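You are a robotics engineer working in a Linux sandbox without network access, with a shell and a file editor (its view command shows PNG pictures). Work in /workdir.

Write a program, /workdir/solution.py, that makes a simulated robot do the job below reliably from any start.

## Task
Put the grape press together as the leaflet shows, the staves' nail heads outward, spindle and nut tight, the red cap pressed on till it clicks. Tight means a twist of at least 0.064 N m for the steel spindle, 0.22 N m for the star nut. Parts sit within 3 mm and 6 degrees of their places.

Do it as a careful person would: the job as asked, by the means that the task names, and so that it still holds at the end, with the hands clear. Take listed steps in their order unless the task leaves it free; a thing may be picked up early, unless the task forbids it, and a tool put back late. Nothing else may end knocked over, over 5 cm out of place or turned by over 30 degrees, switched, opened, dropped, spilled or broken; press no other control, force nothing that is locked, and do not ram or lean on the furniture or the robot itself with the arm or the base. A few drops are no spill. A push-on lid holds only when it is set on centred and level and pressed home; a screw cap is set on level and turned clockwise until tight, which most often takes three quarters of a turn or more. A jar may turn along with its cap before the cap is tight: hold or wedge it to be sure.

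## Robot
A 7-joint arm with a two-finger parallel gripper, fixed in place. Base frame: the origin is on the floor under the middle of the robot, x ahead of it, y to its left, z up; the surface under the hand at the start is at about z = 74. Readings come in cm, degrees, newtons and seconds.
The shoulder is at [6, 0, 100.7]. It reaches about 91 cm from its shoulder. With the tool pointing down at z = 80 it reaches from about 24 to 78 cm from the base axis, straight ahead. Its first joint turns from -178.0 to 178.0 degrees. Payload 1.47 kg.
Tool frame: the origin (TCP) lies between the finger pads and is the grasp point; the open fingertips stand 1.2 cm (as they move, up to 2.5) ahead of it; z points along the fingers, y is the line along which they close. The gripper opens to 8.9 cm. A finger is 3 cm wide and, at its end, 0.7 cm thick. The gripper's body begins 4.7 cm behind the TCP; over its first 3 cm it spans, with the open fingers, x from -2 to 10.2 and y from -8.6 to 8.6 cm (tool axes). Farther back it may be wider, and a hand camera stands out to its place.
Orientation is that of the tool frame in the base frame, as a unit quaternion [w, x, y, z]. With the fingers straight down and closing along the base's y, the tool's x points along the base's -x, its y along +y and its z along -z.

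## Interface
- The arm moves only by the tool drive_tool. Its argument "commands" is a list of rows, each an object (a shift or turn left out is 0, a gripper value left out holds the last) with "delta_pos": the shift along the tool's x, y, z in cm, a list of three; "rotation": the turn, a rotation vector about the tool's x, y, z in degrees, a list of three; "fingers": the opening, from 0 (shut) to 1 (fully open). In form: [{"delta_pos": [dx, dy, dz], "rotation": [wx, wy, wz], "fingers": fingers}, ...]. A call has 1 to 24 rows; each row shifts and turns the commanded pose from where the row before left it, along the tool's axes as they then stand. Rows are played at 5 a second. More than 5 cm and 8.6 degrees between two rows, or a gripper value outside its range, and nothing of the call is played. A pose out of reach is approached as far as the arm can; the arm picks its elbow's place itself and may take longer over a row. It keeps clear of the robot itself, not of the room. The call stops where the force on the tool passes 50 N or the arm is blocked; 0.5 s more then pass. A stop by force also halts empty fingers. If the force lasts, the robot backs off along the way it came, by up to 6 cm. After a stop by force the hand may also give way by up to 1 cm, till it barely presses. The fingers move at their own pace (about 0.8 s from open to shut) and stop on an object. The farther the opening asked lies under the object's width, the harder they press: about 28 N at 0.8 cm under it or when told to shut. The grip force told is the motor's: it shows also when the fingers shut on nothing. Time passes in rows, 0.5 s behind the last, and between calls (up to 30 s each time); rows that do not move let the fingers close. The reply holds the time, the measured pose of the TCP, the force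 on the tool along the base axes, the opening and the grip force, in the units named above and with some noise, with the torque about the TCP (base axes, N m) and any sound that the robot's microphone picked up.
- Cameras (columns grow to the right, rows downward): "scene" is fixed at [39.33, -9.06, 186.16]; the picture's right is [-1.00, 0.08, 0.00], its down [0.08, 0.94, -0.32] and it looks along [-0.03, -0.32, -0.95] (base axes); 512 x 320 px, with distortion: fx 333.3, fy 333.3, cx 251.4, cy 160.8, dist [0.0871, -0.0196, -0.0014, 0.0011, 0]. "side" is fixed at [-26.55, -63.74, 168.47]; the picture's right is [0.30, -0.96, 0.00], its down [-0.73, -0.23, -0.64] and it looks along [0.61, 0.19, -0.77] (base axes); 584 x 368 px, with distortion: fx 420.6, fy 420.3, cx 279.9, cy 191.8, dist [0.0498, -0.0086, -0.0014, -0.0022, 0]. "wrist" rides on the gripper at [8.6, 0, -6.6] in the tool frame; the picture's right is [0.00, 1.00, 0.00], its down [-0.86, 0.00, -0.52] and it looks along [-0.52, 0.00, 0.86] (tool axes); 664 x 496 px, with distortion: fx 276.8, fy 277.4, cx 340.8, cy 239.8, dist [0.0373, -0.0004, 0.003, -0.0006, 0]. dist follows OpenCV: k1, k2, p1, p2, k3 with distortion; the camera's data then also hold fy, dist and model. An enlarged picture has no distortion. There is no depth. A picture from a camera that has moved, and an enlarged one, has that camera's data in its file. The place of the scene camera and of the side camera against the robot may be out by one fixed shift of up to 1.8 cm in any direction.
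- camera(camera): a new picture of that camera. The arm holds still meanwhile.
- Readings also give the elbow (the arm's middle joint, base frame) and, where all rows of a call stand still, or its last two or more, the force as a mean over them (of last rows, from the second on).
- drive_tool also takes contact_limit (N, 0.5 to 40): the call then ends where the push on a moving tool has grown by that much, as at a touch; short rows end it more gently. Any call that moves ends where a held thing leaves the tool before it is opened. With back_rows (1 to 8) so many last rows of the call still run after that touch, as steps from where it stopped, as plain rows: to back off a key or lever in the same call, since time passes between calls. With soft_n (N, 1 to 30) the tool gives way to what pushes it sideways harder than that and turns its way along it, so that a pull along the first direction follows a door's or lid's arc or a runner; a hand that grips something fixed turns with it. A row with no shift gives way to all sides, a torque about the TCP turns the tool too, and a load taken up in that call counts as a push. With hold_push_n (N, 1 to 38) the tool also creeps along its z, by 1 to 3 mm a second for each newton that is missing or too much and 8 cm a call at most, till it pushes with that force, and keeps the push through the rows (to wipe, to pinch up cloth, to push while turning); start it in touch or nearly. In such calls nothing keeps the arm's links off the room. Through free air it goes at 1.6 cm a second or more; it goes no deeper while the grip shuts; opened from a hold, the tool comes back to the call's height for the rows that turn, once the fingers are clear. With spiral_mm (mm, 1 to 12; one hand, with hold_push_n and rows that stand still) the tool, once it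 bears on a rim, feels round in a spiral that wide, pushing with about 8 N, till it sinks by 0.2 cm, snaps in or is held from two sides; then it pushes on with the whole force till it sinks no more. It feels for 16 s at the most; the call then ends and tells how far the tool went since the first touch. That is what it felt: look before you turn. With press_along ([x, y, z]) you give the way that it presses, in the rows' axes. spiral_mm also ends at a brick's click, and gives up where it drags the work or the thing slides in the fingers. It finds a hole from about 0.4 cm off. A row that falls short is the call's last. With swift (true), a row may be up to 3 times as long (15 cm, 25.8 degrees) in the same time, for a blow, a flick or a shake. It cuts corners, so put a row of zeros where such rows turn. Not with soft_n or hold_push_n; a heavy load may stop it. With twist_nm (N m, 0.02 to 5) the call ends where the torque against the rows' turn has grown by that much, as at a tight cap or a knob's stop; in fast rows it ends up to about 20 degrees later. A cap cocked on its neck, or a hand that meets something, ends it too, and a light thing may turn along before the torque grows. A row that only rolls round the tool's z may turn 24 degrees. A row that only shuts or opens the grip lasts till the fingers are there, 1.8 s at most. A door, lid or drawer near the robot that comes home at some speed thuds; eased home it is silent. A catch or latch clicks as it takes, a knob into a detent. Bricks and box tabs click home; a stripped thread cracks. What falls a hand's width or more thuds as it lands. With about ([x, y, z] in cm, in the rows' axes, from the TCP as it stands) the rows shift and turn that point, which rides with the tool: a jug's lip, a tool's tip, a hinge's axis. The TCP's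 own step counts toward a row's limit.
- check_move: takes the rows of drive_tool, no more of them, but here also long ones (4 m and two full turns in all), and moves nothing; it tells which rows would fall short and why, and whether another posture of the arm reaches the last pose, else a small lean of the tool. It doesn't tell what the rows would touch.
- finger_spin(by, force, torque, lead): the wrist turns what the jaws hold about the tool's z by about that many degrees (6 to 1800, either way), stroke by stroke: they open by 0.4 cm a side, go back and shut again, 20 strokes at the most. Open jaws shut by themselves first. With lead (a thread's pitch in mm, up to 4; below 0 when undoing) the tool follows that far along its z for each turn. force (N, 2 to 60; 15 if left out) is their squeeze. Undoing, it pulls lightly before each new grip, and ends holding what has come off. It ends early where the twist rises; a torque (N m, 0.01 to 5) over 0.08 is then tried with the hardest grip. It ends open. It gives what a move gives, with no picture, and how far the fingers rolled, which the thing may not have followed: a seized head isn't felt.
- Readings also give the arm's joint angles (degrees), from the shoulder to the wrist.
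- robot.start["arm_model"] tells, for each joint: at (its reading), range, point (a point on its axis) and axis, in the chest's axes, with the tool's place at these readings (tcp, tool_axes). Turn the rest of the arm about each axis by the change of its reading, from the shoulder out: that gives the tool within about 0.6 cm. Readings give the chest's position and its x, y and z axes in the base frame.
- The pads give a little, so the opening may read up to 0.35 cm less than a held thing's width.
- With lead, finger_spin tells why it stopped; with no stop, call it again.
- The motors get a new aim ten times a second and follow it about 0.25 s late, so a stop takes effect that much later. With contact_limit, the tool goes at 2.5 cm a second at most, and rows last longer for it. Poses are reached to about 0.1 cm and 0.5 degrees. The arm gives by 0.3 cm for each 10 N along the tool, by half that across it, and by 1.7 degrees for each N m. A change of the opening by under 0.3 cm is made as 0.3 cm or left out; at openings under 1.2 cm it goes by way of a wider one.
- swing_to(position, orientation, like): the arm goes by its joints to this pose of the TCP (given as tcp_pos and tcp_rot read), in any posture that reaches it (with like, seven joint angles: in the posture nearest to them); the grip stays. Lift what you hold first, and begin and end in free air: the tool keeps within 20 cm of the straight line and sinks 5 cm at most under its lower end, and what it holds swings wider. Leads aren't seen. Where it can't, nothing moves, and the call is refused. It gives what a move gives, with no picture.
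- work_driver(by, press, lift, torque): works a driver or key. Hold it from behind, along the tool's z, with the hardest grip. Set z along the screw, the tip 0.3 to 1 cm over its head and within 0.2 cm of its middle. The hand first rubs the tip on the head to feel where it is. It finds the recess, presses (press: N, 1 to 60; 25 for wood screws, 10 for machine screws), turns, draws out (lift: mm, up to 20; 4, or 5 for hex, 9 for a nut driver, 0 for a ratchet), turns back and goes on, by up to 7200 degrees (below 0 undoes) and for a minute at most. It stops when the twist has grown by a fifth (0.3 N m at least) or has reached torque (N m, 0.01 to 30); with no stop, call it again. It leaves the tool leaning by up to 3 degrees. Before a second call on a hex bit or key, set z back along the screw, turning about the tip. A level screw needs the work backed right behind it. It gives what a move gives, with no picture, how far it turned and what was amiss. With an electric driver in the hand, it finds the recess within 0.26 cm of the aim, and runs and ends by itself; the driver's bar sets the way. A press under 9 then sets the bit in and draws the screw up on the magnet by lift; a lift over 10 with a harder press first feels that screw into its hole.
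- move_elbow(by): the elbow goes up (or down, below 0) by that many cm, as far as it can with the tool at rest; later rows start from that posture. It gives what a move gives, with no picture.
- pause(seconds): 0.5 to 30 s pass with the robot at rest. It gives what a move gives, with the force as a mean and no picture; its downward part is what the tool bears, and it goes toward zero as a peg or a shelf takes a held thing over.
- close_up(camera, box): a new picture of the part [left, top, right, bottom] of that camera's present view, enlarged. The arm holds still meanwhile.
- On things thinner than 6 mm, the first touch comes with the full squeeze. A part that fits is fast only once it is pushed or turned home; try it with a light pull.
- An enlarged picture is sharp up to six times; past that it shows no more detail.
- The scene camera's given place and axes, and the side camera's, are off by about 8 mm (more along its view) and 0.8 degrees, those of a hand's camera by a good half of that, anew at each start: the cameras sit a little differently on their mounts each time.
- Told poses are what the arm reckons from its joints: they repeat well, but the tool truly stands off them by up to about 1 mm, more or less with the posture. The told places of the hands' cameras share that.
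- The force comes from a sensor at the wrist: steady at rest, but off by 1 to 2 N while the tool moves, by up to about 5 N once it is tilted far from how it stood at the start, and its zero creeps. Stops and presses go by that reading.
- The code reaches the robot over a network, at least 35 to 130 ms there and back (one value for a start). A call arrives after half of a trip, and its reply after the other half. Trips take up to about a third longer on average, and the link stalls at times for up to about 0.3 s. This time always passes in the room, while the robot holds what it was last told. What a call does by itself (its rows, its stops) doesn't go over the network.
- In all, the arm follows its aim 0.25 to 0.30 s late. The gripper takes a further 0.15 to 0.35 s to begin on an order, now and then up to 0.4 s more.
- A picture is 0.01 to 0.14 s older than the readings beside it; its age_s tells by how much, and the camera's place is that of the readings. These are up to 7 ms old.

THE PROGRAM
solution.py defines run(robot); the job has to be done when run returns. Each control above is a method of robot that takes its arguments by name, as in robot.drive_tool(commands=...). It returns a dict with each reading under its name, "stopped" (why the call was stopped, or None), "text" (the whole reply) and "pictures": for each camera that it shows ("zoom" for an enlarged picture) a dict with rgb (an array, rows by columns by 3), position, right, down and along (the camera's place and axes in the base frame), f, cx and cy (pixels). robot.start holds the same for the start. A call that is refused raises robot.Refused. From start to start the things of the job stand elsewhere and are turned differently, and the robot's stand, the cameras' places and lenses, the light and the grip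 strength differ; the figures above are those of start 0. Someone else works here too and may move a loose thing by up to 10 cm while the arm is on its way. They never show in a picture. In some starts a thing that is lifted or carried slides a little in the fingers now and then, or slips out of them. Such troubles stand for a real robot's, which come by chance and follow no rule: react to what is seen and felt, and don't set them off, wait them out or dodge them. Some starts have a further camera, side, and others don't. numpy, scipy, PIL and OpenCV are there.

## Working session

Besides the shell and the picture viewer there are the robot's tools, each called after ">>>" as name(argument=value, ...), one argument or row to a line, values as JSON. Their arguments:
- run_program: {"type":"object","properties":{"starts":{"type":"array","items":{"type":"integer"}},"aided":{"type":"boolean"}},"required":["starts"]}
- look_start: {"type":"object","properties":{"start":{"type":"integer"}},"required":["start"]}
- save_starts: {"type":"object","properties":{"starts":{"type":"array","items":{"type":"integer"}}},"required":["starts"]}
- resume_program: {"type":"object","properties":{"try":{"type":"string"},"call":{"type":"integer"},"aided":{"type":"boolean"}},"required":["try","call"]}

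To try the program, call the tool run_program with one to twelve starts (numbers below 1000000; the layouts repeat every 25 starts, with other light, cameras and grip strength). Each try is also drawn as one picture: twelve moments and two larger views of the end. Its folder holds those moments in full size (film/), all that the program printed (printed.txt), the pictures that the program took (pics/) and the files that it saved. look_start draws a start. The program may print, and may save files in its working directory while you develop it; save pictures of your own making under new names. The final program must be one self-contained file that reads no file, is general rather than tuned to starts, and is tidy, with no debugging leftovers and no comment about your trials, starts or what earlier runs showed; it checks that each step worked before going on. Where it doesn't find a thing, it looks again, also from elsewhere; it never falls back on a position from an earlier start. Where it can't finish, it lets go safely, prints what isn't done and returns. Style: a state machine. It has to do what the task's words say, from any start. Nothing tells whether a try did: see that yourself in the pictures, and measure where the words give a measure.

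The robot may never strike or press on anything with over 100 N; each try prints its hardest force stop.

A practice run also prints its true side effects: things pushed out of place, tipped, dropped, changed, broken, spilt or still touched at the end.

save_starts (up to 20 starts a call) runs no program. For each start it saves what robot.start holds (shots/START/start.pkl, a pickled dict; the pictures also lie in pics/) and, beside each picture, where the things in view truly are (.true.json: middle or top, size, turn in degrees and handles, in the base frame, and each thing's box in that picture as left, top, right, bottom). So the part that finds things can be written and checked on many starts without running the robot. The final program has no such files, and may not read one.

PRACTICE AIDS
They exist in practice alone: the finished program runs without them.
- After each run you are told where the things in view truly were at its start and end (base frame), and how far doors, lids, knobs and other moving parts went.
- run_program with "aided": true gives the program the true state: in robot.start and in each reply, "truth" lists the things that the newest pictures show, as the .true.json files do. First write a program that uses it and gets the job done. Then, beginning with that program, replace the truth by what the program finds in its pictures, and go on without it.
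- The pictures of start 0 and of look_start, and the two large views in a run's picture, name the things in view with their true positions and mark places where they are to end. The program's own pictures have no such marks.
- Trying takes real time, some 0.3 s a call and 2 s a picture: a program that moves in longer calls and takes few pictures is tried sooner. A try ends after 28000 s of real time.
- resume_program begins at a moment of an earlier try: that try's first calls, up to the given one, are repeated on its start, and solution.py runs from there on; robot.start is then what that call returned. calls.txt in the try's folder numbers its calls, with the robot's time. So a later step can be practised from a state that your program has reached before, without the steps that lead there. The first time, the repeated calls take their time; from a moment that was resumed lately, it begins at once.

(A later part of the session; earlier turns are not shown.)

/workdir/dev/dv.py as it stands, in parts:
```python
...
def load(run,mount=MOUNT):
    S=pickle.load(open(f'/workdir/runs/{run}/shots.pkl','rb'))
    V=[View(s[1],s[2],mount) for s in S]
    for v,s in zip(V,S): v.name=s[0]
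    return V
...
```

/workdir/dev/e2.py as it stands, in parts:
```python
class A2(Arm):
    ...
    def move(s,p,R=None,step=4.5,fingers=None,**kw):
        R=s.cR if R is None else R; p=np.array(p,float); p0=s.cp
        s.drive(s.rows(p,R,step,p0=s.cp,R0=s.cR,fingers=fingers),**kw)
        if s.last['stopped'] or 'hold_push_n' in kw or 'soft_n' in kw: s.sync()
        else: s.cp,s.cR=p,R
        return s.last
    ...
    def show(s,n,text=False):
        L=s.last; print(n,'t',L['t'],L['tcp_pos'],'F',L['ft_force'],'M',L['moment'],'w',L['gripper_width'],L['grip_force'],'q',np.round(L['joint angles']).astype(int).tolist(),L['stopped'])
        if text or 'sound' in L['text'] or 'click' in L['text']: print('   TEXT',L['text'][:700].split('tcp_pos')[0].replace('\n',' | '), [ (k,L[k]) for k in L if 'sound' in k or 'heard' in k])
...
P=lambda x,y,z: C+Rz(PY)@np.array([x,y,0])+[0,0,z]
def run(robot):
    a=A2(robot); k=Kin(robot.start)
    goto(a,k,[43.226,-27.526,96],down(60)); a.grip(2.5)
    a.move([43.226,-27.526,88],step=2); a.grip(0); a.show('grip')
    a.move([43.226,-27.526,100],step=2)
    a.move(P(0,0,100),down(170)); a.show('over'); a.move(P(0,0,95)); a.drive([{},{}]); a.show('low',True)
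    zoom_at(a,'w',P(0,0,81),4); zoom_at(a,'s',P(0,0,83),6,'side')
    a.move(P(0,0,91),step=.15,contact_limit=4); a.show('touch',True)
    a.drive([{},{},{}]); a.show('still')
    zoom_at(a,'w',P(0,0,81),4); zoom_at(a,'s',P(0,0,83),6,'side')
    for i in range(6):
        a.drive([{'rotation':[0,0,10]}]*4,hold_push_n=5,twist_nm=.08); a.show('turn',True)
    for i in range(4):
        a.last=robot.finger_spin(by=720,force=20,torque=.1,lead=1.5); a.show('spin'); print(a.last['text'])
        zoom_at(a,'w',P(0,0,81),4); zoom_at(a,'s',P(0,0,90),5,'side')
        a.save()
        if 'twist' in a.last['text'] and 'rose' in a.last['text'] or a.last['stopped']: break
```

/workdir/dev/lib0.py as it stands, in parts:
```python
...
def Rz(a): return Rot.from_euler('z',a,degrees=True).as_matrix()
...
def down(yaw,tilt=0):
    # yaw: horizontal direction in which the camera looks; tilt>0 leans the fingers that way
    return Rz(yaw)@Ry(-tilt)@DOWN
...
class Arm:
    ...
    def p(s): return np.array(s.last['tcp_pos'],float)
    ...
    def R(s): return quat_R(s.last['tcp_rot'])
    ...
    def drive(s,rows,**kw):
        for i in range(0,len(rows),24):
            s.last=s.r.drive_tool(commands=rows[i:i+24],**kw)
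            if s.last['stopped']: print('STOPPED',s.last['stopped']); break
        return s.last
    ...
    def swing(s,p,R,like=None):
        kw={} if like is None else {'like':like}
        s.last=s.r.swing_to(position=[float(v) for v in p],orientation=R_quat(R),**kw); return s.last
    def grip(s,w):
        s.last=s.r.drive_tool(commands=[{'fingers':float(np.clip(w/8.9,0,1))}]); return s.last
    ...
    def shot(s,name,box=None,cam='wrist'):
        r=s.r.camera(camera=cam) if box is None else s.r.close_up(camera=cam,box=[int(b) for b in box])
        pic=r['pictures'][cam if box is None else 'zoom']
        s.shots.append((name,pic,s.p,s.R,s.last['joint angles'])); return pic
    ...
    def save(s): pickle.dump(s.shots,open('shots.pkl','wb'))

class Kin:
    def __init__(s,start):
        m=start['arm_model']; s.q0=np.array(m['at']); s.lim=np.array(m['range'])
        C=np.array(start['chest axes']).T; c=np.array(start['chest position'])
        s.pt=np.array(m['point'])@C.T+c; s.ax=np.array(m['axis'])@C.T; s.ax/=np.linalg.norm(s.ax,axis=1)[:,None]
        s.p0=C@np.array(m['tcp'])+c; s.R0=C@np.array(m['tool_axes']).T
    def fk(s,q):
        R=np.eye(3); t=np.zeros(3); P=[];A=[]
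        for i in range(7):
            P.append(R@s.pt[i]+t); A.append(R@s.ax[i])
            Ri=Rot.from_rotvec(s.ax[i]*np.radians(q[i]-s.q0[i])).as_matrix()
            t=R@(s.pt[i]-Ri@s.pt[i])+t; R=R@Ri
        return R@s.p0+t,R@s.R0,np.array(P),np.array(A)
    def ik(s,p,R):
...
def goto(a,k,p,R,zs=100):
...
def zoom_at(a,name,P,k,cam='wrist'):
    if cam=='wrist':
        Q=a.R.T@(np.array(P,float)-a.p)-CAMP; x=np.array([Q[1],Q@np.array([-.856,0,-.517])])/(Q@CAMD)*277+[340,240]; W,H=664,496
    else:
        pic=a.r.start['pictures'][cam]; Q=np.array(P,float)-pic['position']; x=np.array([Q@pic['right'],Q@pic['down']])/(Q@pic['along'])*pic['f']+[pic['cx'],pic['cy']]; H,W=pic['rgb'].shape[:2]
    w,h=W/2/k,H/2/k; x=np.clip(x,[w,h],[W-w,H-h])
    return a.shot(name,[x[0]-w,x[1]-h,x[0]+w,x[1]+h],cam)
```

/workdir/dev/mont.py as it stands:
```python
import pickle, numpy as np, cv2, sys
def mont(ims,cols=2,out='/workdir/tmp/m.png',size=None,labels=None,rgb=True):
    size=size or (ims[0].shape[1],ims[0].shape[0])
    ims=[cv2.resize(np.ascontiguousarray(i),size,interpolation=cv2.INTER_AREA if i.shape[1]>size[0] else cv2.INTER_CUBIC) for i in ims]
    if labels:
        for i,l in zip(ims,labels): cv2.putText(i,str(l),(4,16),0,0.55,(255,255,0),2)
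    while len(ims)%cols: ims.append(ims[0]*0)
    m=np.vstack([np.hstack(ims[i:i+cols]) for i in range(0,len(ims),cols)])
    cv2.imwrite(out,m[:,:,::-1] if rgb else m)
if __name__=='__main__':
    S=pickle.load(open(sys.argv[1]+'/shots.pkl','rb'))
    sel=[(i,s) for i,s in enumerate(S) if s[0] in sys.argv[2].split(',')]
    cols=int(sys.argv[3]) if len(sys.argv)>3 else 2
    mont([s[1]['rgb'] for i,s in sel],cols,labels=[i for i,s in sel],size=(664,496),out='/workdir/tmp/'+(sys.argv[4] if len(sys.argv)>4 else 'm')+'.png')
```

View /workdir/tmp/m.png

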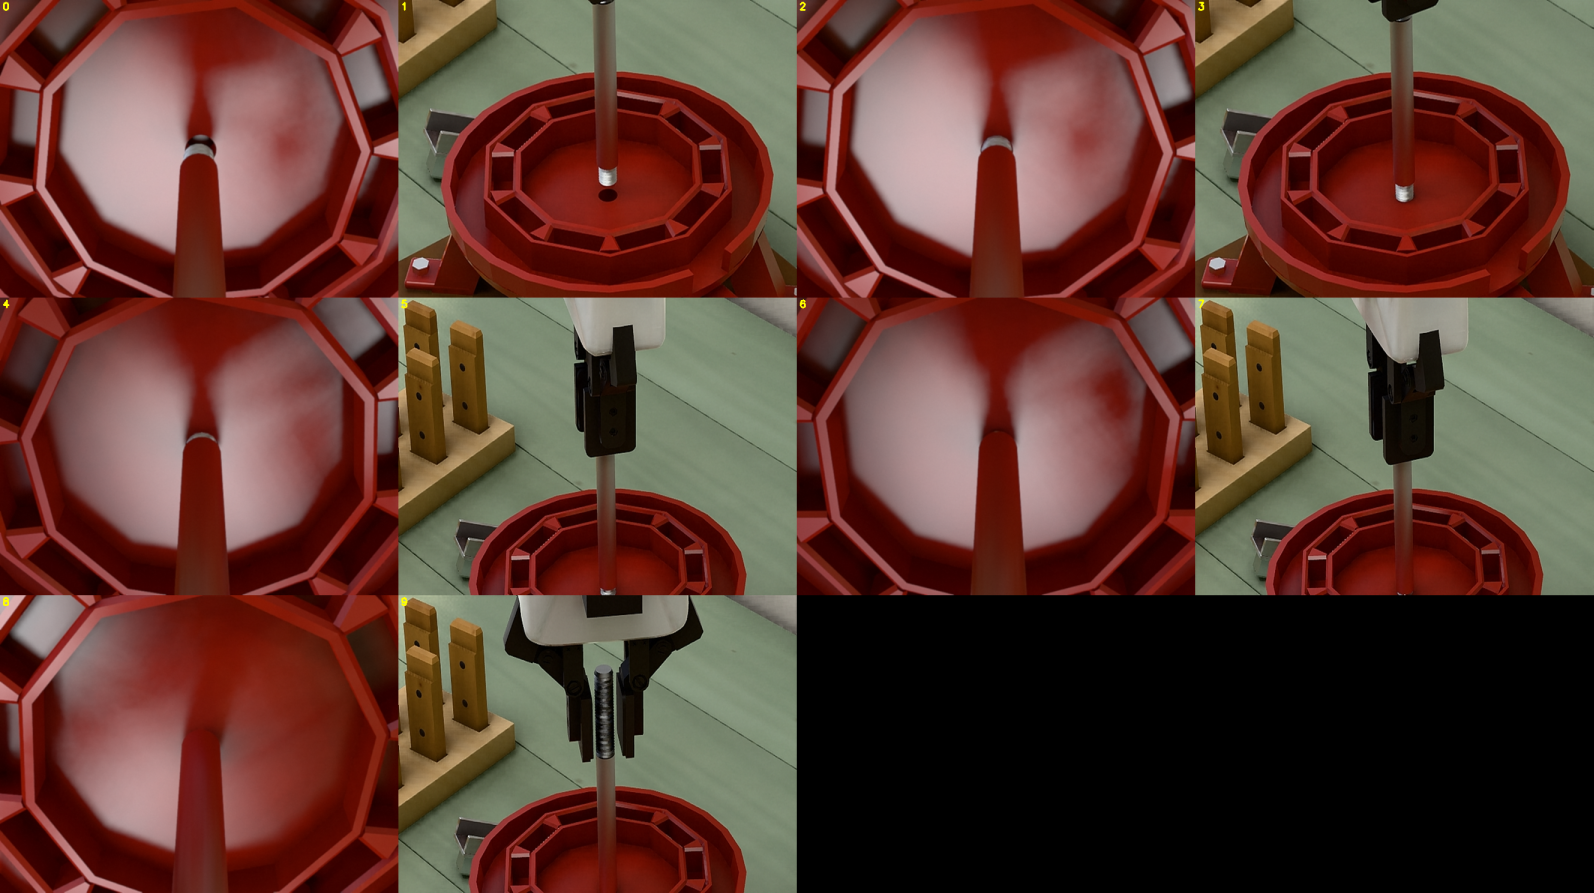

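```bash
cd /workdir/dev; tail -4 ../runs/009_start4/calls.txt | cut -c1-200; python3 - <<'E'
import pickle
s=open('e2.py').read()
head=s[:s.index('def run(robot)')]
st=pickle.load(open('../shots/4/start.pkl','rb'))
head+='ST='+repr({k:st[k] for k in ('arm_model','chest axes','chest position')})+'\n'
head+='SIDE='+repr({k:(v.tolist() if hasattr(v,'tolist') else v) for k,v in st['pictures']['side'].items() if k!='rgb'})+'\n'
head+='''
def side(a,name,Pt,k):
    pic=SIDE; Q=np.array(Pt,float)-pic['position']; x=np.array([Q@pic['right'],Q@pic['down']])/(Q@pic['along'])*pic['f']+[pic['cx'],pic['cy']]; H,W=368,584
    w,h=W/2/k,H/2/k; x=np.clip(x,[w,h],[W-w,H-h])
    return a.shot(name,[x[0]-w,x[1]-h,x[0]+w,x[1]+h],'side')
def tip(w): return 2.45-1.25*(w/8.9)**2.6
'''
open('lib1.py','w').write(head)
print(st['pictures']['side']['rgb'].shape, st['pictures']['side']['position'])
E
cat > e3.py <<'E'
def run(robot):
    a=A2(robot); k=Kin(ST)
    a.grip(4); a.move(a.p+[0,0,10])
    # grid, camera up
    G=np.array([67.70,-23.57,74]); R=down(140,-27)
    off=np.array([0,0,2.3])-R@np.array([-.6,0,1.6])
    goto(a,k,G+off+[0,0,8],R); a.grip(4); a.move(G+off,step=1,contact_limit=6); a.show('at grid'); a.grip(0); a.show('grip')
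    a.move(G+off+[0,0,24],step=2); side(a,'s',a.p+[0,0,4],3); a.shot('w')
    a.move(P(0,0,97)+off); a.drive([{},{}]); a.show('over'); a.shot('w'); zoom_at(a,'w',P(0,0,98),2)
    a.move(P(0,0,93)+off,step=.3,contact_limit=5); a.show('on spindle')
    if not a.last['stopped']:
        a.move(P(0,0,80.8)+off,step=.3,contact_limit=5); a.show('down')
    side(a,'s',a.p+[0,0,4],3); a.shot('w'); a.save()
    a.grip(3.2); a.show('open'); a.move(a.p+[0,0,18],step=1,contact_limit=6); a.show('up')
    # staves
    Q=lambda x,y,z: np.array([57.284,40.458,0])+Rz(-79.41)@np.array([x,y,0])+[0,0,z]
    cells=[(x,y) for y in (-10,-5,0,5,10) for x in (2.5,-2.5)]
    for i,(x,y) in enumerate(cells):
        ang=PY+18+36*i   # outward direction of the slot
        best=None
        for s in (1,-1):
            y0=-79.41-90+90*s; y1=ang+90*s
            c=[abs(k.ik(p,down(yy))[0][6]) for p,yy in ((Q(x,y+.15,85),y0),(P(0,0,91)+Rz(ang)@[5.63,0,0],y1))]
            if best is None or max(c)<best[0]: best=(max(c),y0,y1)
        _,y0,y1=best
        goto(a,k,Q(x,y+.15,88),down(y0),zs=103); a.grip(2.2); a.move(Q(x,y+.15,83.6+1.05),step=1); a.grip(0); a.show('stave%d'%i)
        a.move(Q(x,y+.15,100),step=2)
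        if i==0: a.shot('w')
        T=P(0,0,0)+Rz(ang)@[5.63,0,0]
        goto(a,k,T+[0,0,94],down(y1),zs=110)
        if i in (0,9): a.shot('w'); zoom_at(a,'w',T+[0,0,83],3)
        a.move(T+[0,0,90.5],step=.2,contact_limit=6); a.show('  in')
        a.grip(1.6); a.move(T+[0,0,100],step=2)
    side(a,'s',P(0,0,85),4); a.save()
E
cat lib0.py lib1.py e3.py > ../solution.py
```

```text
28 138.9 s close_up
29 185.4 s finger_spin
30 185.6 s close_up
31 185.8 s close_up
(368, 584, 3) [ -1.66 -59.04 144.7 ]
```

>>> resume_program(
  try="runs/009_start4",
  call=29,
  aided=true,
)

```text
start 4: the program ran to its end; ended at 491 s after 167 calls; force stops 0; side effects: none; picture: runs/010_start4/film.png
truly, at the start (base frame, cm): press pan middle [57.5, 6.4, 78.3], turned -94.0 degrees; oak stave middle [47.0, 41.0, 79.2], turned -80.0 degrees; oak stave middle [51.9, 41.9, 79.2], turned -80.0 degrees; oak stave middle [56.8, 42.8, 79.2], turned -80.0 degrees; oak stave middle [61.7, 43.7, 79.2], turned -80.0 degrees; oak stave middle [66.7, 44.6, 79.2], turned -80.0 degrees; oak stave middle [47.9, 36.1, 79.2], turned -80.0 degrees; oak stave middle [52.8, 37.0, 79.2], turned -80.0 degrees; oak stave middle [57.7, 37.9, 79.2], turned -80.0 degrees; oak stave middle [62.6, 38.8, 79.2], turned -80.0 degrees; oak stave middle [67.6, 39.7, 79.2], turned -80.0 degrees; drain grid middle [67.6, -23.6, 75.7], turned -87.0 degrees; iron hoop middle [38.2, 17.5, 74.7], turned -86.0 degrees; pressing board middle [54.7, -19.2, 78.0], turned -157.0 degrees; pressing board middle [56.0, -32.8, 78.0], turned -123.0 degrees; thrust plate middle [39.7, -1.6, 74.5], turned -75.0 degrees
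truly, at the end (base frame, cm): press pan middle [57.5, 6.4, 78.3], turned -94.0 degrees; oak stave middle [62.3, 7.6, 85.4], turned 50.0 degrees; oak stave middle [62.8, 14.4, 85.4], turned 122.0 degrees; oak stave middle [56.5, 16.9, 85.4], turned -166.0 degrees; oak stave middle [62.4, 45.1, 79.4], turned -79.0 degrees; oak stave middle [66.8, 44.8, 79.2], turned -79.0 degrees; oak stave middle [59.3, 5.7, 85.4], turned 14.0 degrees; oak stave middle [63.6, 11.0, 85.4], turned 86.0 degrees; oak stave middle [60.0, 16.6, 85.4], turned 158.0 degrees; oak stave middle [63.1, 41.0, 79.1], turned -77.0 degrees; oak stave middle [68.5, 40.0, 79.2], turned -79.0 degrees; drain grid middle [57.9, 11.3, 82.7], turned -82.0 degrees; iron hoop middle [38.2, 17.5, 74.7], turned -86.0 degrees; pressing board middle [54.7, -19.2, 78.0], turned -157.0 degrees; pressing board middle [56.0, -32.8, 78.0], turned -123.0 degrees; thrust plate middle [39.7, -1.6, 74.5], turned -75.0 degrees
d; the commanded pose now lies on the row's line, as far along as the tool got
  in t 405.9 [53.54, 15.03, 91.17] F [-1.4, -0.2, 1.2] M [0.0, -0.09, -0.06] w 0.0 23.0 q [16, 8, 2, 116, 0, 55, -32] stopped in row 18: the force on the tool changed by as much as was asked; the commanded pose now lies on the row's line, as far along as the tool got
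refused it found no way there; nothing moved
stave7 t 421.5 [61.88, 43.69, 84.97] F [-1.8, -3.5, 4.8] M [0.0, 0.03, -0.02] w 0.0 21.5 q [36, 61, 7, 43, -6, 76, -10] None
STOPPED stopped in row 3: the held thing left the tool; the commanded pose is now the measured one
STOPPED stopped in row 18: the force on the tool changed by as much as was asked; the commanded pose now lies on the row's line, as far along as the tool got
  in t 433.7 [52.36, 11.85, 91.31] F [-1.5, -0.3, 1.1] M [0.06, -0.11, -0.02] w 0.0 21.0 q [13, 5, 1, 121, 0, 54, -72] stopped in row 18: the force on the tool changed by as much as was asked; the commanded pose now lies on the row's line, as far along as the tool got
no ik [67.720569  39.8659463 88.       ] [ 3.29185563e+01  6.66217127e+01 -6.26070310e-02  2.82730919e+01
  6.03197467e-02  8.50167634e+01 -6.77276277e+01] 0.07901545792861273
stave8 t 448.2 [66.73, 38.42, 85.03] F [-0.1, 0.0, 0.2] M [0.02, -0.02, -0.01] w 0.0 22.9 q [31, 74, 5, 20, -5, 87, -53] None
STOPPED stopped in row 18: the force on the tool changed by as much as was asked; the commanded pose now lies on the row's line, as far along as the tool got
  in t 460.8 [53.16, 8.38, 91.28] F [-1.0, -0.8, 2.0] M [0.11, -0.09, -0.01] w 0.0 22.9 q [9, 5, 1, 120, 0, 54, -112] stopped in row 18: the force on the tool changed by as much as was asked; the commanded pose now lies on the row's line, as far along as the tool got
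no ik [66.80167003 44.7807835  88.        ] [ 3.64384447e+01  6.75301029e+01 -1.02763580e-01  2.71419040e+01
  9.91576911e-02  8.51353380e+01  1.15769285e+02] 0.14657131146044375
stave9 t 475.3 [65.11, 40.56, 86.24] F [0.0, -0.2, 0.3] M [0.06, 0.0, -0.02] w 0.0 22.3 q [33, 71, 7, 22, -6, 86, -86] None
STOPPED stopped in row 17: the force on the tool changed by as much as was asked; the commanded pose now lies on the row's line, as far along as the tool got
  in t 487.7 [55.89, 6.16, 91.33] F [-0.5, -1.0, 0.8] M [0.08, -0.04, -0.02] w 0.0 22.2 q [11, 9, -4, 115, 1, 56, 28] stopped in row 17: the force on the tool changed by as much as was asked; the commanded pose now lies on the row's line, as far along as the tool got
```

```bash
cd /workdir; sed 's/; the commanded pose.*//' runs/010_start4/printed.txt | cut -c1-200 | head -40; python3 dev/mont.py runs/010_start4 w,s 4 m; python3 -c "
import cv2;m=cv2.imread('tmp/m.png');cv2.imwrite('tmp/m.png',cv2.resize(m,None,fx=.65,fy=.65,interpolation=cv2.INTER_AREA))"
```

```text
STOPPED stopped in row 8: the force on the tool changed by as much as was asked
at grid t 198.2 [67.64, -23.49, 78.48] F [-0.3, 0.2, 0.7] M [0.01, -0.01, 0.02] w 3.96 0.1 q [-13, 38, -9, 106, -20, 12, 40] stopped in row 8: the force on the tool changed by as much as was asked
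grip t 199.6 [67.57, -23.42, 78.58] F [0.1, -0.3, 2.5] M [-0.07, -0.04, -0.03] w 2.12 27.7 q [-13, 38, -9, 105, -20, 12, 40] None
over t 206.5 [57.83, 11.59, 101.13] F [-0.2, -0.3, -0.7] M [0.04, -0.02, 0.02] w 2.12 27.5 q [10, 1, 11, 115, -29, 54, 76] None
STOPPED stopped in row 8: the force on the tool changed by as much as was asked
on spindle t 209.1 [57.75, 11.59, 99.34] F [-2.8, 0.0, -1.6] M [0.01, 0.11, 0.01] w 2.12 28.0 q [10, 2, 11, 116, -30, 53, 78] stopped in row 8: the force on the tool changed by as much as was asked
open t 210.7 [57.85, 11.58, 99.43] F [-0.1, -0.2, 0.1] M [0.02, -0.01, 0.02] w 3.17 0.1 q [10, 2, 11, 116, -30, 52, 78] None
up t 218.6 [57.81, 11.66, 117.59] F [-0.2, -0.2, 0.1] M [0.03, -0.03, 0.0] w 3.17 0.0 q [11, 1, 12, 89, -24, 79, 65] None
stave0 t 227.2 [48.06, 36.18, 84.65] F [-0.1, -0.1, 0.2] M [0.02, -0.02, -0.01] w 0.79 28.0 q [40, 24, 1, 106, -1, 50, 121] None
STOPPED stopped in row 17: the force on the tool changed by as much as was asked
  in t 241.1 [59.32, 5.86, 91.53] F [-0.7, -0.5, 0.9] M [0.05, -0.06, 0.02] w 0.79 27.5 q [8, 15, -1, 106, 1, 58, -9] stopped in row 17: the force on the tool changed by as much as was asked
stave1 t 255.3 [47.1, 41.1, 84.61] F [-0.3, -0.2, 0.2] M [0.04, -0.03, 0.0] w 0.79 28.0 q [45, 29, 0, 99, 0, 53, 125] None
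STOPPED stopped in row 17: the force on the tool changed by as much as was asked
  in t 269.4 [62.29, 7.78, 91.53] F [0.2, -0.3, 0.5] M [0.03, 0.01, -0.01] w 0.79 27.7 q [8, 21, 0, 98, 0, 61, -43] stopped in row 17: the force on the tool changed by as much as was asked
stave2 t 283.2 [53.0, 37.13, 84.68] F [-0.2, -0.4, 0.1] M [0.06, -0.06, -0.01] w 0.79 27.7 q [36, 32, 3, 94, -2, 55, -61] None
STOPPED stopped in row 17: the force on the tool changed by as much as was asked
  in t 297.5 [63.6, 11.01, 91.51] F [1.2, -0.3, 0.1] M [0.04, 0.02, -0.01] w 0.79 27.5 q [11, 25, -1, 93, 0, 63, 104] stopped in row 17: the force on the tool changed by as much as was asked
stave3 t 312.0 [52.06, 41.98, 84.63] F [-0.2, -0.1, 0.3] M [0.0, -0.03, 0.0] w 0.79 27.8 q [41, 37, 2, 86, -1, 58, -57] None
STOPPED stopped in row 18: the force on the tool changed by as much as was asked
  in t 325.9 [62.8, 14.47, 91.33] F [1.6, 0.6, 0.5] M [-0.03, 0.17, 0.0] w 0.79 27.4 q [16, 25, -2, 92, 1, 63, 71] stopped in row 18: the force on the tool changed by as much as was asked
stave4 t 339.9 [57.9, 38.0, 84.63] F [-0.1, -0.2, 0.4] M [0.04, -0.02, 0.0] w 0.79 27.5 q [36, 41, 1, 79, -1, 61, -64] None
STOPPED stopped in row 16: the force on the tool changed by as much as was asked
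  in t 352.7 [60.03, 16.64, 91.54] F [0.2, 0.0, 0.4] M [-0.01, 0.03, 0.0] w 0.79 28.6 q [19, 21, -2, 99, 1, 61, 38] stopped in row 16: the force on the tool changed by as much as was asked
stave5 t 366.1 [56.94, 42.93, 84.6] F [0.3, -0.2, 0.0] M [0.03, 0.04, -0.01] w 0.79 27.5 q [40, 46, 0, 70, 0, 64, -60] None
STOPPED stopped in row 17: the force on the tool changed by as much as was asked
  in t 378.0 [56.51, 16.89, 91.51] F [-0.1, 0.3, 0.3] M [-0.01, -0.01, -0.01] w 0.79 28.4 q [18, 15, 0, 107, -1, 58, 5] stopped in row 17: the force on the tool changed by as much as was asked
refused it found no way there; nothing moved
stave6 t 394.1 [63.11, 39.15, 85.52] F [0.4, 0.0, 1.6] M [0.01, 0.03, -0.01] w 0.0 22.7 q [32, 52, 4, 57, -4, 70, 22] stopped in row 1: the held thing left the tool
STOPPED stopped in row 18: the force on the tool changed by as much as was asked
  in t 405.9 [53.54, 15.03, 91.17] F [-1.4, -0.2, 1.2] M [0.0, -0.09, -0.06] w 0.0 23.0 q [16, 8, 2, 116, 0, 55, -32] stopped in row 18: the force on the tool changed by as much as was asked
refused it found no way there; nothing moved
stave7 t 421.5 [61.88, 43.69, 84.97] F [-1.8, -3.5, 4.8] M [0.0, 0.03, -0.02] w 0.0 21.5 q [36, 61, 7, 43, -6, 76, -10] None
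STOPPED stopped in row 3: the held thing left the tool
STOPPED stopped in row 18: the force on the tool changed by as much as was asked
  in t 433.7 [52.36, 11.85, 91.31] F [-1.5, -0.3, 1.1] M [0.06, -0.11, -0.02] w 0.0 21.0 q [13, 5, 1, 121, 0, 54, -72] stopped in row 18: the force on the tool changed by as much as was asked
no ik [67.720569  39.8659463 88.       ] [ 3.29185563e+01  6.66217127e+01 -6.26070310e-02  2.82730919e+01
  6.03197467e-02  8.50167634e+01 -6.77276277e+01] 0.07901545792861273
stave8 t 448.2 [66.73, 38.42, 85.03] F [-0.1, 0.0, 0.2] M [0.02, -0.02, -0.01] w 0.0 22.9 q [31, 74, 5, 20, -5, 87, -53] None
STOPPED stopped in row 18: the force on the tool changed by as much as was asked
  in t 460.8 [53.16, 8.38, 91.28] F [-1.0, -0.8, 2.0] M [0.11, -0.09, -0.01] w 0.0 22.9 q [9, 5, 1, 120, 0, 54, -112] stopped in row 18: the force on the tool changed by as much as was asked
```

View /workdir/tmp/m.png

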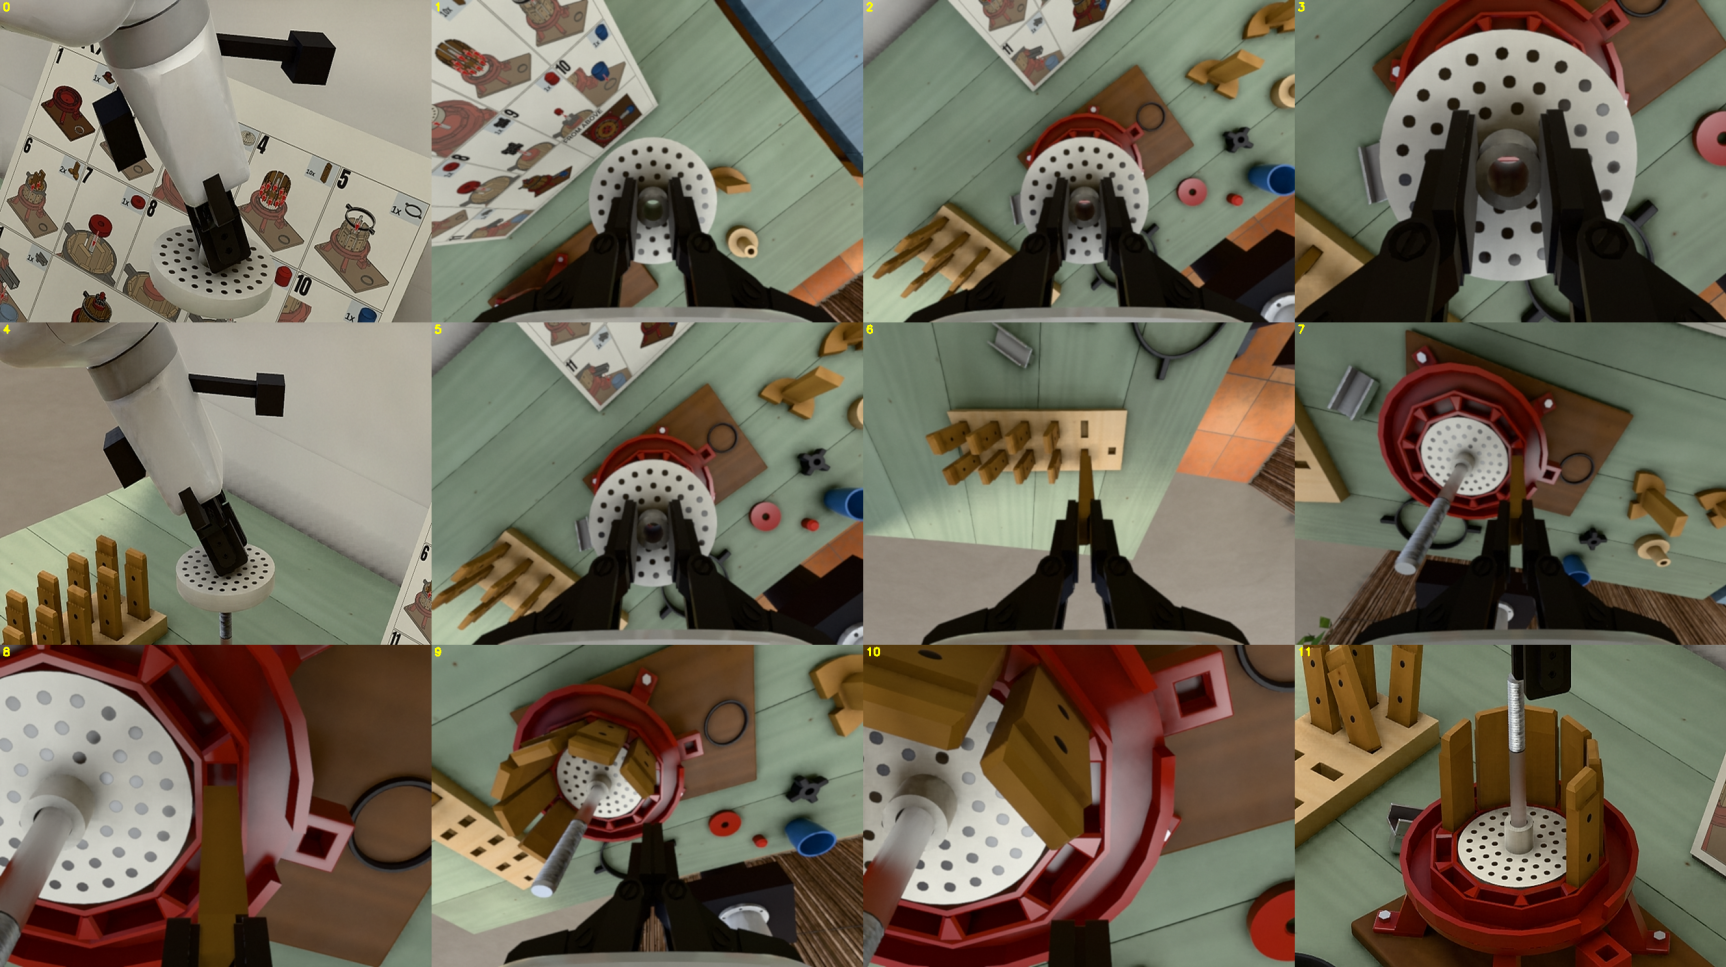

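```bash
cd /workdir/dev; cat > e4.py <<'E'
def run(robot):
    a=A2(robot); k=Kin(ST)
    a.grip(4); a.move(a.p+[0,0,8]); R=down(140); goto(a,k,P(0,0,100),R)
    out=[]
    def probe(x,y,z0,z1):
        o=-R@np.array([x,y,0]); a.move([a.cp[0],a.cp[1],99]); a.move(P(0,0,99)+o); a.move(P(0,0,z0)+o,step=1,contact_limit=4)
        if not a.last['stopped']: a.move(P(0,0,z1)+o,step=.25,contact_limit=3)
        out.append((x,y,round(a.p[2]-95,2) if a.last['stopped'] else None))
    import builtins
    for w in (.8,5.4):
        a.move([a.cp[0],a.cp[1],100]); a.grip(w+.6); a.grip(w); out.append(('w',a.last['gripper_width']))
        for y in (1.2,1.8,2.2,2.7,3.3,4,4.8,5.6,6.4,7.2):
            probe(0,y+(w-.8)/2,98,87)
        if w<1:
            for x,y in ((1.9,1),(2.3,1),(1.6,3),(2.1,3),(1.4,5.6),(1.9,5.6),(2.4,5.6),(2.8,0),(3.2,0),(4,0),(5.5,0),(7,0),(8.6,0),(8.6,2.4),(-2.4,0),(-2.9,0),(-3.6,0),(-5,0),(-6.3,0),(-4.5,2.6)):
                probe(x,y,97,85.6)
        else: probe(0,0,94,87)
    a.move([a.cp[0],a.cp[1],100])
    print(out)
E
sed -i "s/print('STOPPED',s.last\['stopped'\]); break/break/" lib0.py
cat lib0.py lib1.py e4.py > ../solution.py
```

```text
(no output)
```

>>> resume_program(
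  try="runs/009_start4",
  call=29,
  aided=true,
)

```text
start 4: the program ran to its end; ended at 640 s after 206 calls; force stops 0; side effects: none; picture: runs/011_start4/film.png
truly, at the start (base frame, cm): press pan middle [57.5, 6.4, 78.3], turned -94.0 degrees; oak stave middle [47.0, 41.0, 79.2], turned -80.0 degrees; oak stave middle [51.9, 41.9, 79.2], turned -80.0 degrees; oak stave middle [56.8, 42.8, 79.2], turned -80.0 degrees; oak stave middle [61.7, 43.7, 79.2], turned -80.0 degrees; oak stave middle [66.7, 44.6, 79.2], turned -80.0 degrees; oak stave middle [47.9, 36.1, 79.2], turned -80.0 degrees; oak stave middle [52.8, 37.0, 79.2], turned -80.0 degrees; oak stave middle [57.7, 37.9, 79.2], turned -80.0 degrees; oak stave middle [62.6, 38.8, 79.2], turned -80.0 degrees; oak stave middle [67.6, 39.7, 79.2], turned -80.0 degrees; drain grid middle [67.6, -23.6, 75.7], turned -87.0 degrees; iron hoop middle [38.2, 17.5, 74.7], turned -86.0 degrees; pressing board middle [54.7, -19.2, 78.0], turned -157.0 degrees; pressing board middle [56.0, -32.8, 78.0], turned -123.0 degrees; thrust plate middle [39.7, -1.6, 74.5], turned -75.0 degrees
truly, at the end (base frame, cm): press pan middle [57.5, 6.4, 78.3], turned -94.0 degrees; oak stave middle [47.0, 41.0, 79.2], turned -80.0 degrees; oak stave middle [51.9, 41.9, 79.2], turned -80.0 degrees; oak stave middle [56.8, 42.8, 79.2], turned -80.0 degrees; oak stave middle [61.7, 43.7, 79.2], turned -80.0 degrees; oak stave middle [66.7, 44.6, 79.2], turned -80.0 degrees; oak stave middle [47.9, 36.1, 79.2], turned -80.0 degrees; oak stave middle [52.8, 37.0, 79.2], turned -80.0 degrees; oak stave middle [57.7, 37.9, 79.2], turned -80.0 degrees; oak stave middle [62.6, 38.8, 79.2],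 turned -80.0 degrees; oak stave middle [67.6, 39.7, 79.2], turned -80.0 degrees; drain grid middle [67.6, -23.6, 75.7], turned -87.0 degrees; iron hoop middle [38.2, 17.5, 74.7], turned -86.0 degrees; pressing board middle [54.7, -19.2, 78.0], turned -157.0 degrees; pressing board middle [56.0, -32.8, 78.0], turned -123.0 degrees; thrust plate middle [39.7, -1.6, 74.5], turned -75.0 degrees
[('w', 0.72), (0, 1.2, np.float64(2.75)), (0, 1.8, np.float64(1.95)), (0, 2.2, np.float64(0.88)), (0, 2.7, np.float64(-1.86)), (0, 3.3, np.float64(-2.55)), (0, 4.0, np.float64(-2.96)), (0, 4.8, np.float64(-3.19)), (0, 5.6, np.float64(-3.45)), (0, 6.4, None), (0, 7.2, None), (1.9, 1, np.float64(-4.39)), (2.3, 1, np.float64(-4.41)), (1.6, 3, np.float64(-4.41)), (2.1, 3, np.float64(-4.42)), (1.4, 5.6, None), (1.9, 5.6, None), (2.4, 5.6, None), (2.8, 0, np.float64(-4.41)), (3.2, 0, np.float64(-4.41)), (4, 0, None), (5.5, 0, None), (7, 0, np.float64(-7.63)), (8.6, 0, np.float64(-6.61)), (8.6, 2.4, None), (-2.4, 0, np.float64(-5.06)), (-2.9, 0, np.float64(-7.11)), (-3.6, 0, np.float64(-7.93)), (-5, 0, np.float64(-7.94)), (-6.3, 0, None), (-4.5, 2.6, None), ('w', 5.36), (0, 3.5, np.float64(2.46)), (0, 4.1000000000000005, np.float64(1.67)), (0, 4.5, np.float64(1.67)), (0, 5.0, np.float64(-2.19)), (0, 5.6, np.float64(-2.79)), (0, 6.300000000000001, np.float64(-3.37)), (0, 7.1, np.float64(-4.1)), (0, 7.9, np.float64(-4.98)), (0, 8.700000000000001, None), (0, 9.5, None), (0, 0, np.float64(-4.42))]
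```

```bash
cd /workdir; grep -n "" runs/010_start4/calls.txt | awk '$2>372 && $2<384' | cut -c1-80
```

```text
137:137 373.1 s drive_tool
138:138 374.0 s drive_tool
139:139 378.0 s drive_tool
140:140 379.7 s drive_tool
141:141 381.3 s drive_tool
142:142 382.4 s drive_tool
143:143 383.8 s drive_tool
```

```bash
cd /workdir/dev; sed -i 's/^def tip(w).*/def tip(w): return np.sqrt(5.5**2-(w\/2-.9)**2)-2.99/' lib1.py; cat >> lib1.py <<'E'
def go(a,k,p,R,zs=104):
    """drive there at height zs, rolling the way that keeps the last joint in range"""
    p=np.array(p,float); a.move([a.cp[0],a.cp[1],max(a.cp[2],zs)]); hi=np.array([p[0],p[1],max(p[2],zs)])
    q0=np.array(a.last['joint angles']); q1,e=k.ik(hi,R); assert e<1e-2,('noik',hi)
    rows=[];pc,Rc=a.cp,a.cR; n=int(np.abs(q1-q0).max()/7)+2
    for t in np.linspace(0,1,n+1)[1:]:
        pp,RR=(hi,R) if t==1 else k.fk(q0+(q1-q0)*t)[:2]
        pp=np.array([pp[0],pp[1],max(pp[2],zs)]); rows+=a.rows(pp,RR,p0=pc,R0=Rc); pc,Rc=pp,RR
    a.drive(rows); assert not a.last['stopped'],a.last['stopped']; a.cp,a.cR=hi,R
    a.move(p,step=3)
def pick_yaw(k,opts):
    return min(opts,key=lambda o:max(abs(k.ik(p,R)[0][6]) for p,R in o))
E
cat > e5.py <<'E'
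def run(robot):
    a=A2(robot); k=Kin(ST)
    Q=lambda x,y,z: np.array([57.284,40.458,0])+Rz(-79.41)@np.array([x,y,0])+[0,0,z]
    cells=[(x,y) for y in (-10,-5,0,5,10) for x in (2.5,-2.5)]
    R=down(190.6,-25); off=np.array([0,0,83.6-1.5])-R@np.array([0,0,tip(2.8)])
    for i in (6,7,8,9):
        x,y=cells[i]; x2,y2=cells[i-6]
        go(a,k,Q(x,y,0)+off+[0,0,5],R,zs=97); a.grip(3.8); a.move(Q(x,y,0)+off,step=1,contact_limit=5); a.grip(0); a.show('edge%d'%i)
        a.move(Q(x,y,0)+off+[0,0,2.5],step=1); a.move(Q(x,y-2,0)+off+[0,0,10],step=2); a.move(Q(x2,y2,0)+off+[0,0,10]); a.move(Q(x2,y2,0)+off+[0,0,2.5])
        if i==6: a.shot('w')
        a.move(Q(x2,y2,0)+off-[0,0,.3],step=.2,contact_limit=4); a.show(' seat'); a.grip(3.8); a.move(a.cp+[0,0,6])
    for i in (6,7,8,9):
        x,y=cells[i-6]; ang=PY+18+36*i; T=P(0,0,0)+Rz(ang)@[5.63,0,0]
        (p0,R0),(p1,R1)=pick_yaw(k,[[(Q(x,y+.15,84.65),down(-79.41-90+90*s)),(T+[0,0,91.7],down(ang+90*s))] for s in (1,-1)])
        go(a,k,p0+[0,0,4],R0,zs=100); a.grip(2.2); a.move(p0,step=1); a.grip(0); a.show('stave%d'%i)
        go(a,k,p1+[0,0,2],R1,zs=106)
        if i==9: a.shot('w'); zoom_at(a,'w',T+[0,0,83],3)
        a.move(p1,step=.2,contact_limit=5); a.show('  in'); a.grip(1.5); a.move(a.cp+[0,0,8],step=2)
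    # hoop
    H=np.array([38.26,17.58,0]); HY=-85.96; z=tip(1)+.25
    (p0,R0),(p1,R1)=pick_yaw(k,[[(H+Rz(HY+u)@[8.4,0,74+z],down(HY+u)),(P(0,0,0)+Rz(PY+v)@[8.4,0,88.2+z],down(PY+v))] for u in (0,180) for v in (0,180)])
    go(a,k,p0+[0,0,4],R0); a.grip(2.5); a.move(p0,step=1,contact_limit=5); a.grip(0); a.show('hoop'); a.shot('w')
    go(a,k,p1+[0,0,9],R1,zs=103); a.drive([{},{},{}]); a.show(' over'); a.shot('w'); a.move(p1+[0,0,2.2],step=1,contact_limit=4); a.shot('w'); side(a,'s',P(0,0,89),5)
    a.move(p1-[0,0,.3],step=.15,contact_limit=4); a.show(' down'); print('expected',p1); a.grip(2.5); a.move(a.cp+[0,0,10]); side(a,'s',P(0,0,87),4); a.save()
    # boards
    for i,(B,BY) in enumerate(((np.array([53.73,-16.79,0]),-156.7),(np.array([56.0,-32.8,0])-Rz(-123)@[0,2.6,0],-123))):
        z=8-1.6+tip(4)
        (p0,R0),(p1,R1)=pick_yaw(k,[[(B+Rz(BY)@[0,2.1,74+z],down(BY+u)),(P(0,0,0)+Rz(PY+180*i)@[0,2.1,82.6+z],down(PY+180*i+u))] for u in (90,-90)])
        go(a,k,p0+[0,0,4],R0); a.grip(5.5); a.move(p0,step=1,contact_limit=5); a.grip(0); a.show('board')
        o=Rz(PY+180*i)@[0,-.3,0]
        go(a,k,p1+o+[0,0,13.5],R1,zs=106); a.shot('w'); a.move(p1+o+[0,0,8],step=1,contact_limit=4); a.show(' top'); a.shot('w')
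        a.move(p1+o+[0,0,3],step=.4,contact_limit=4); a.show(' mid'); a.move(p1+[0,0,2.5],step=.3); a.move(p1-[0,0,.25],step=.2,contact_limit=4); a.show(' down'); print('expected',p1)
        a.grip(4.8); a.move(a.cp+[0,0,10])
    z=tip(5.6)+.2; p0=np.array([39.78,-1.56,74+z]); p1=P(0,0,90.6+z); R=down(PY-90)
    go(a,k,p0+[0,0,4],R); a.grip(6.8); a.move(p0,step=1,contact_limit=5); a.grip(0); a.show('plate')
    go(a,k,p1+[0,0,6],R); a.shot('w'); a.move(p1-[0,0,.3],step=.2,contact_limit=4); a.show(' down'); print('expected',p1); a.grip(6.6); a.move(a.cp+[0,0,10]); side(a,'s',P(0,0,89),4)
    a.save()
E
cat lib0.py lib1.py e5.py > ../solution.py
```

```text
(no output)
```

>>> resume_program(
  try="runs/010_start4",
  call=141,
  aided=true,
)

```text
start 4: the program ran to its end; ended at 707 s after 174 calls; force stops 0; side effects: none; picture: runs/012_start4/film.png
truly, at the start (base frame, cm): press pan middle [57.5, 6.4, 78.3], turned -94.0 degrees; oak stave middle [47.0, 41.0, 79.2], turned -80.0 degrees; oak stave middle [51.9, 41.9, 79.2], turned -80.0 degrees; oak stave middle [56.8, 42.8, 79.2], turned -80.0 degrees; oak stave middle [61.7, 43.7, 79.2], turned -80.0 degrees; oak stave middle [66.7, 44.6, 79.2], turned -80.0 degrees; oak stave middle [47.9, 36.1, 79.2], turned -80.0 degrees; oak stave middle [52.8, 37.0, 79.2], turned -80.0 degrees; oak stave middle [57.7, 37.9, 79.2], turned -80.0 degrees; oak stave middle [62.6, 38.8, 79.2], turned -80.0 degrees; oak stave middle [67.6, 39.7, 79.2], turned -80.0 degrees; drain grid middle [67.6, -23.6, 75.7], turned -87.0 degrees; iron hoop middle [38.2, 17.5, 74.7], turned -86.0 degrees; pressing board middle [54.7, -19.2, 78.0], turned -157.0 degrees; pressing board middle [56.0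, -32.8, 78.0], turned -123.0 degrees; thrust plate middle [39.7, -1.6, 74.5], turned -75.0 degrees
truly, at the end (base frame, cm): press pan middle [57.5, 6.4, 78.3], turned -94.0 degrees; oak stave middle [62.3, 7.6, 85.4], turned 50.0 degrees; oak stave middle [62.8, 14.4, 85.4], turned 122.0 degrees; oak stave middle [56.4, 16.9, 85.4], turned -166.0 degrees; oak stave middle [52.0, 11.7, 85.4], turned -94.0 degrees; oak stave middle [55.7, 5.9, 85.4], turned -22.0 degrees; oak stave middle [59.3, 5.7, 85.4], turned 14.0 degrees; oak stave middle [63.6, 11.0, 85.4], turned 86.0 degrees; oak stave middle [60.0, 16.6, 85.4], turned 158.0 degrees; oak stave middle [53.3, 15.0, 85.4], turned -130.0 degrees; oak stave middle [52.9, 8.2, 85.4], turned -58.0 degrees; drain grid middle [57.9, 11.3, 82.7], turned -82.0 degrees; iron hoop middle [57.9, 11.4, 88.9], turned -94.0 degrees; pressing board middle [60.6, 11.1, 86.6], turned -94.0 degrees; pressing board middle [55.1, 11.6, 86.6], turned 86.0 degrees; thrust plate middle [57.8, 11.3, 91.1], turned -75.0 degrees
.4 [55.8, 6.15, 91.67] F [0.1, -0.2, 0.1] M [0.06, 0.02, -0.01] w 0.79 28.1 q [11, 9, -4, 114, 1, 57, 28] None
hoop t 581.1 [38.74, 9.11, 76.74] F [0.3, 0.0, 0.6] M [0.02, -0.05, -0.04] w 1.01 28.0 q [26, 1, -10, 156, 1, 23, -79] None
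 over t 588.8 [57.41, 2.98, 99.93] F [0.1, 0.0, -2.2] M [-0.16, 0.02, -0.03] w 1.01 28.0 q [18, 8, -16, 102, 2, 71, -85] None
 down t 596.8 [57.42, 2.97, 90.99] F [0.5, -0.1, -1.2] M [-0.07, 0.0, -0.03] w 1.01 28.0 q [17, 12, -15, 112, 4, 57, -86] stopped in row 17: the force on the tool changed by as much as was asked; the commanded pose now lies on the row's line, as far along as the tool got
expected [57.36939164  3.00741432 90.94543526]
board t 612.2 [54.44, -18.65, 82.8] F [0.0, 0.0, 0.3] M [0.05, 0.0, -0.02] w 4.0 28.2 q [7, 22, -30, 116, 16, 45, 35] None
 top t 622.3 [59.67, 11.22, 99.3] F [0.3, -0.1, -0.4] M [0.05, 0.04, -0.02] w 4.0 27.2 q [23, 14, -13, 95, 3, 71, 14] None
 mid t 625.7 [59.64, 11.18, 94.33] F [0.1, 0.1, -0.3] M [0.02, 0.01, -0.01] w 4.0 27.6 q [26, 16, -16, 101, 5, 63, 12] None
 down t 630.4 [60.01, 11.21, 91.4] F [0.3, -0.1, 0.3] M [0.05, 0.0, -0.02] w 4.0 28.2 q [26, 19, -16, 103, 6, 59, 12] stopped in row 14: the force on the tool changed by as much as was asked; the commanded pose now lies on the row's line, as far along as the tool got
expected [60.00564642 11.25484791 91.39887743]
board t 646.1 [55.56, -32.47, 82.85] F [0.2, -0.2, 0.0] M [0.06, 0.04, -0.02] w 4.0 27.5 q [-10, 35, -28, 96, 19, 54, -12] None
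 top t 662.9 [56.06, 11.63, 99.29] F [0.2, -0.3, -0.3] M [0.08, 0.02, -0.03] w 4.0 27.5 q [4, 8, 10, 103, -2, 70, -162] None
 mid t 666.5 [56.01, 11.6, 94.36] F [0.3, 0.0, -0.4] M [0.04, 0.03, -0.02] w 4.0 27.8 q [4, 10, 10, 109, -2, 62, -162] None
 down t 671.1 [55.81, 11.62, 91.47] F [0.3, -0.4, 0.5] M [0.09, 0.04, -0.02] w 4.0 27.1 q [4, 11, 10, 112, -2, 57, -162] stopped in row 14: the force on the tool changed by as much as was asked; the commanded pose now lies on the row's line, as far along as the tool got
expected [55.81435358 11.52515209 91.39887743]
plate t 688.8 [39.71, -1.53, 76.3] F [0.4, 0.1, 0.0] M [0.04, 0.06, -0.02] w 5.33 27.4 q [-15, 2, 13, 156, -1, 22, 2] None
 down t 704.0 [57.82, 11.42, 92.94] F [0.3, -0.2, 0.2] M [0.08, 0.01, -0.02] w 5.33 27.7 q [-7, 14, 21, 107, -6, 60, 20] stopped in row 8: the force on the tool changed by as much as was asked; the commanded pose now lies on the row's line, as far along as the tool got
expected [57.91       11.39       92.97139516]
```

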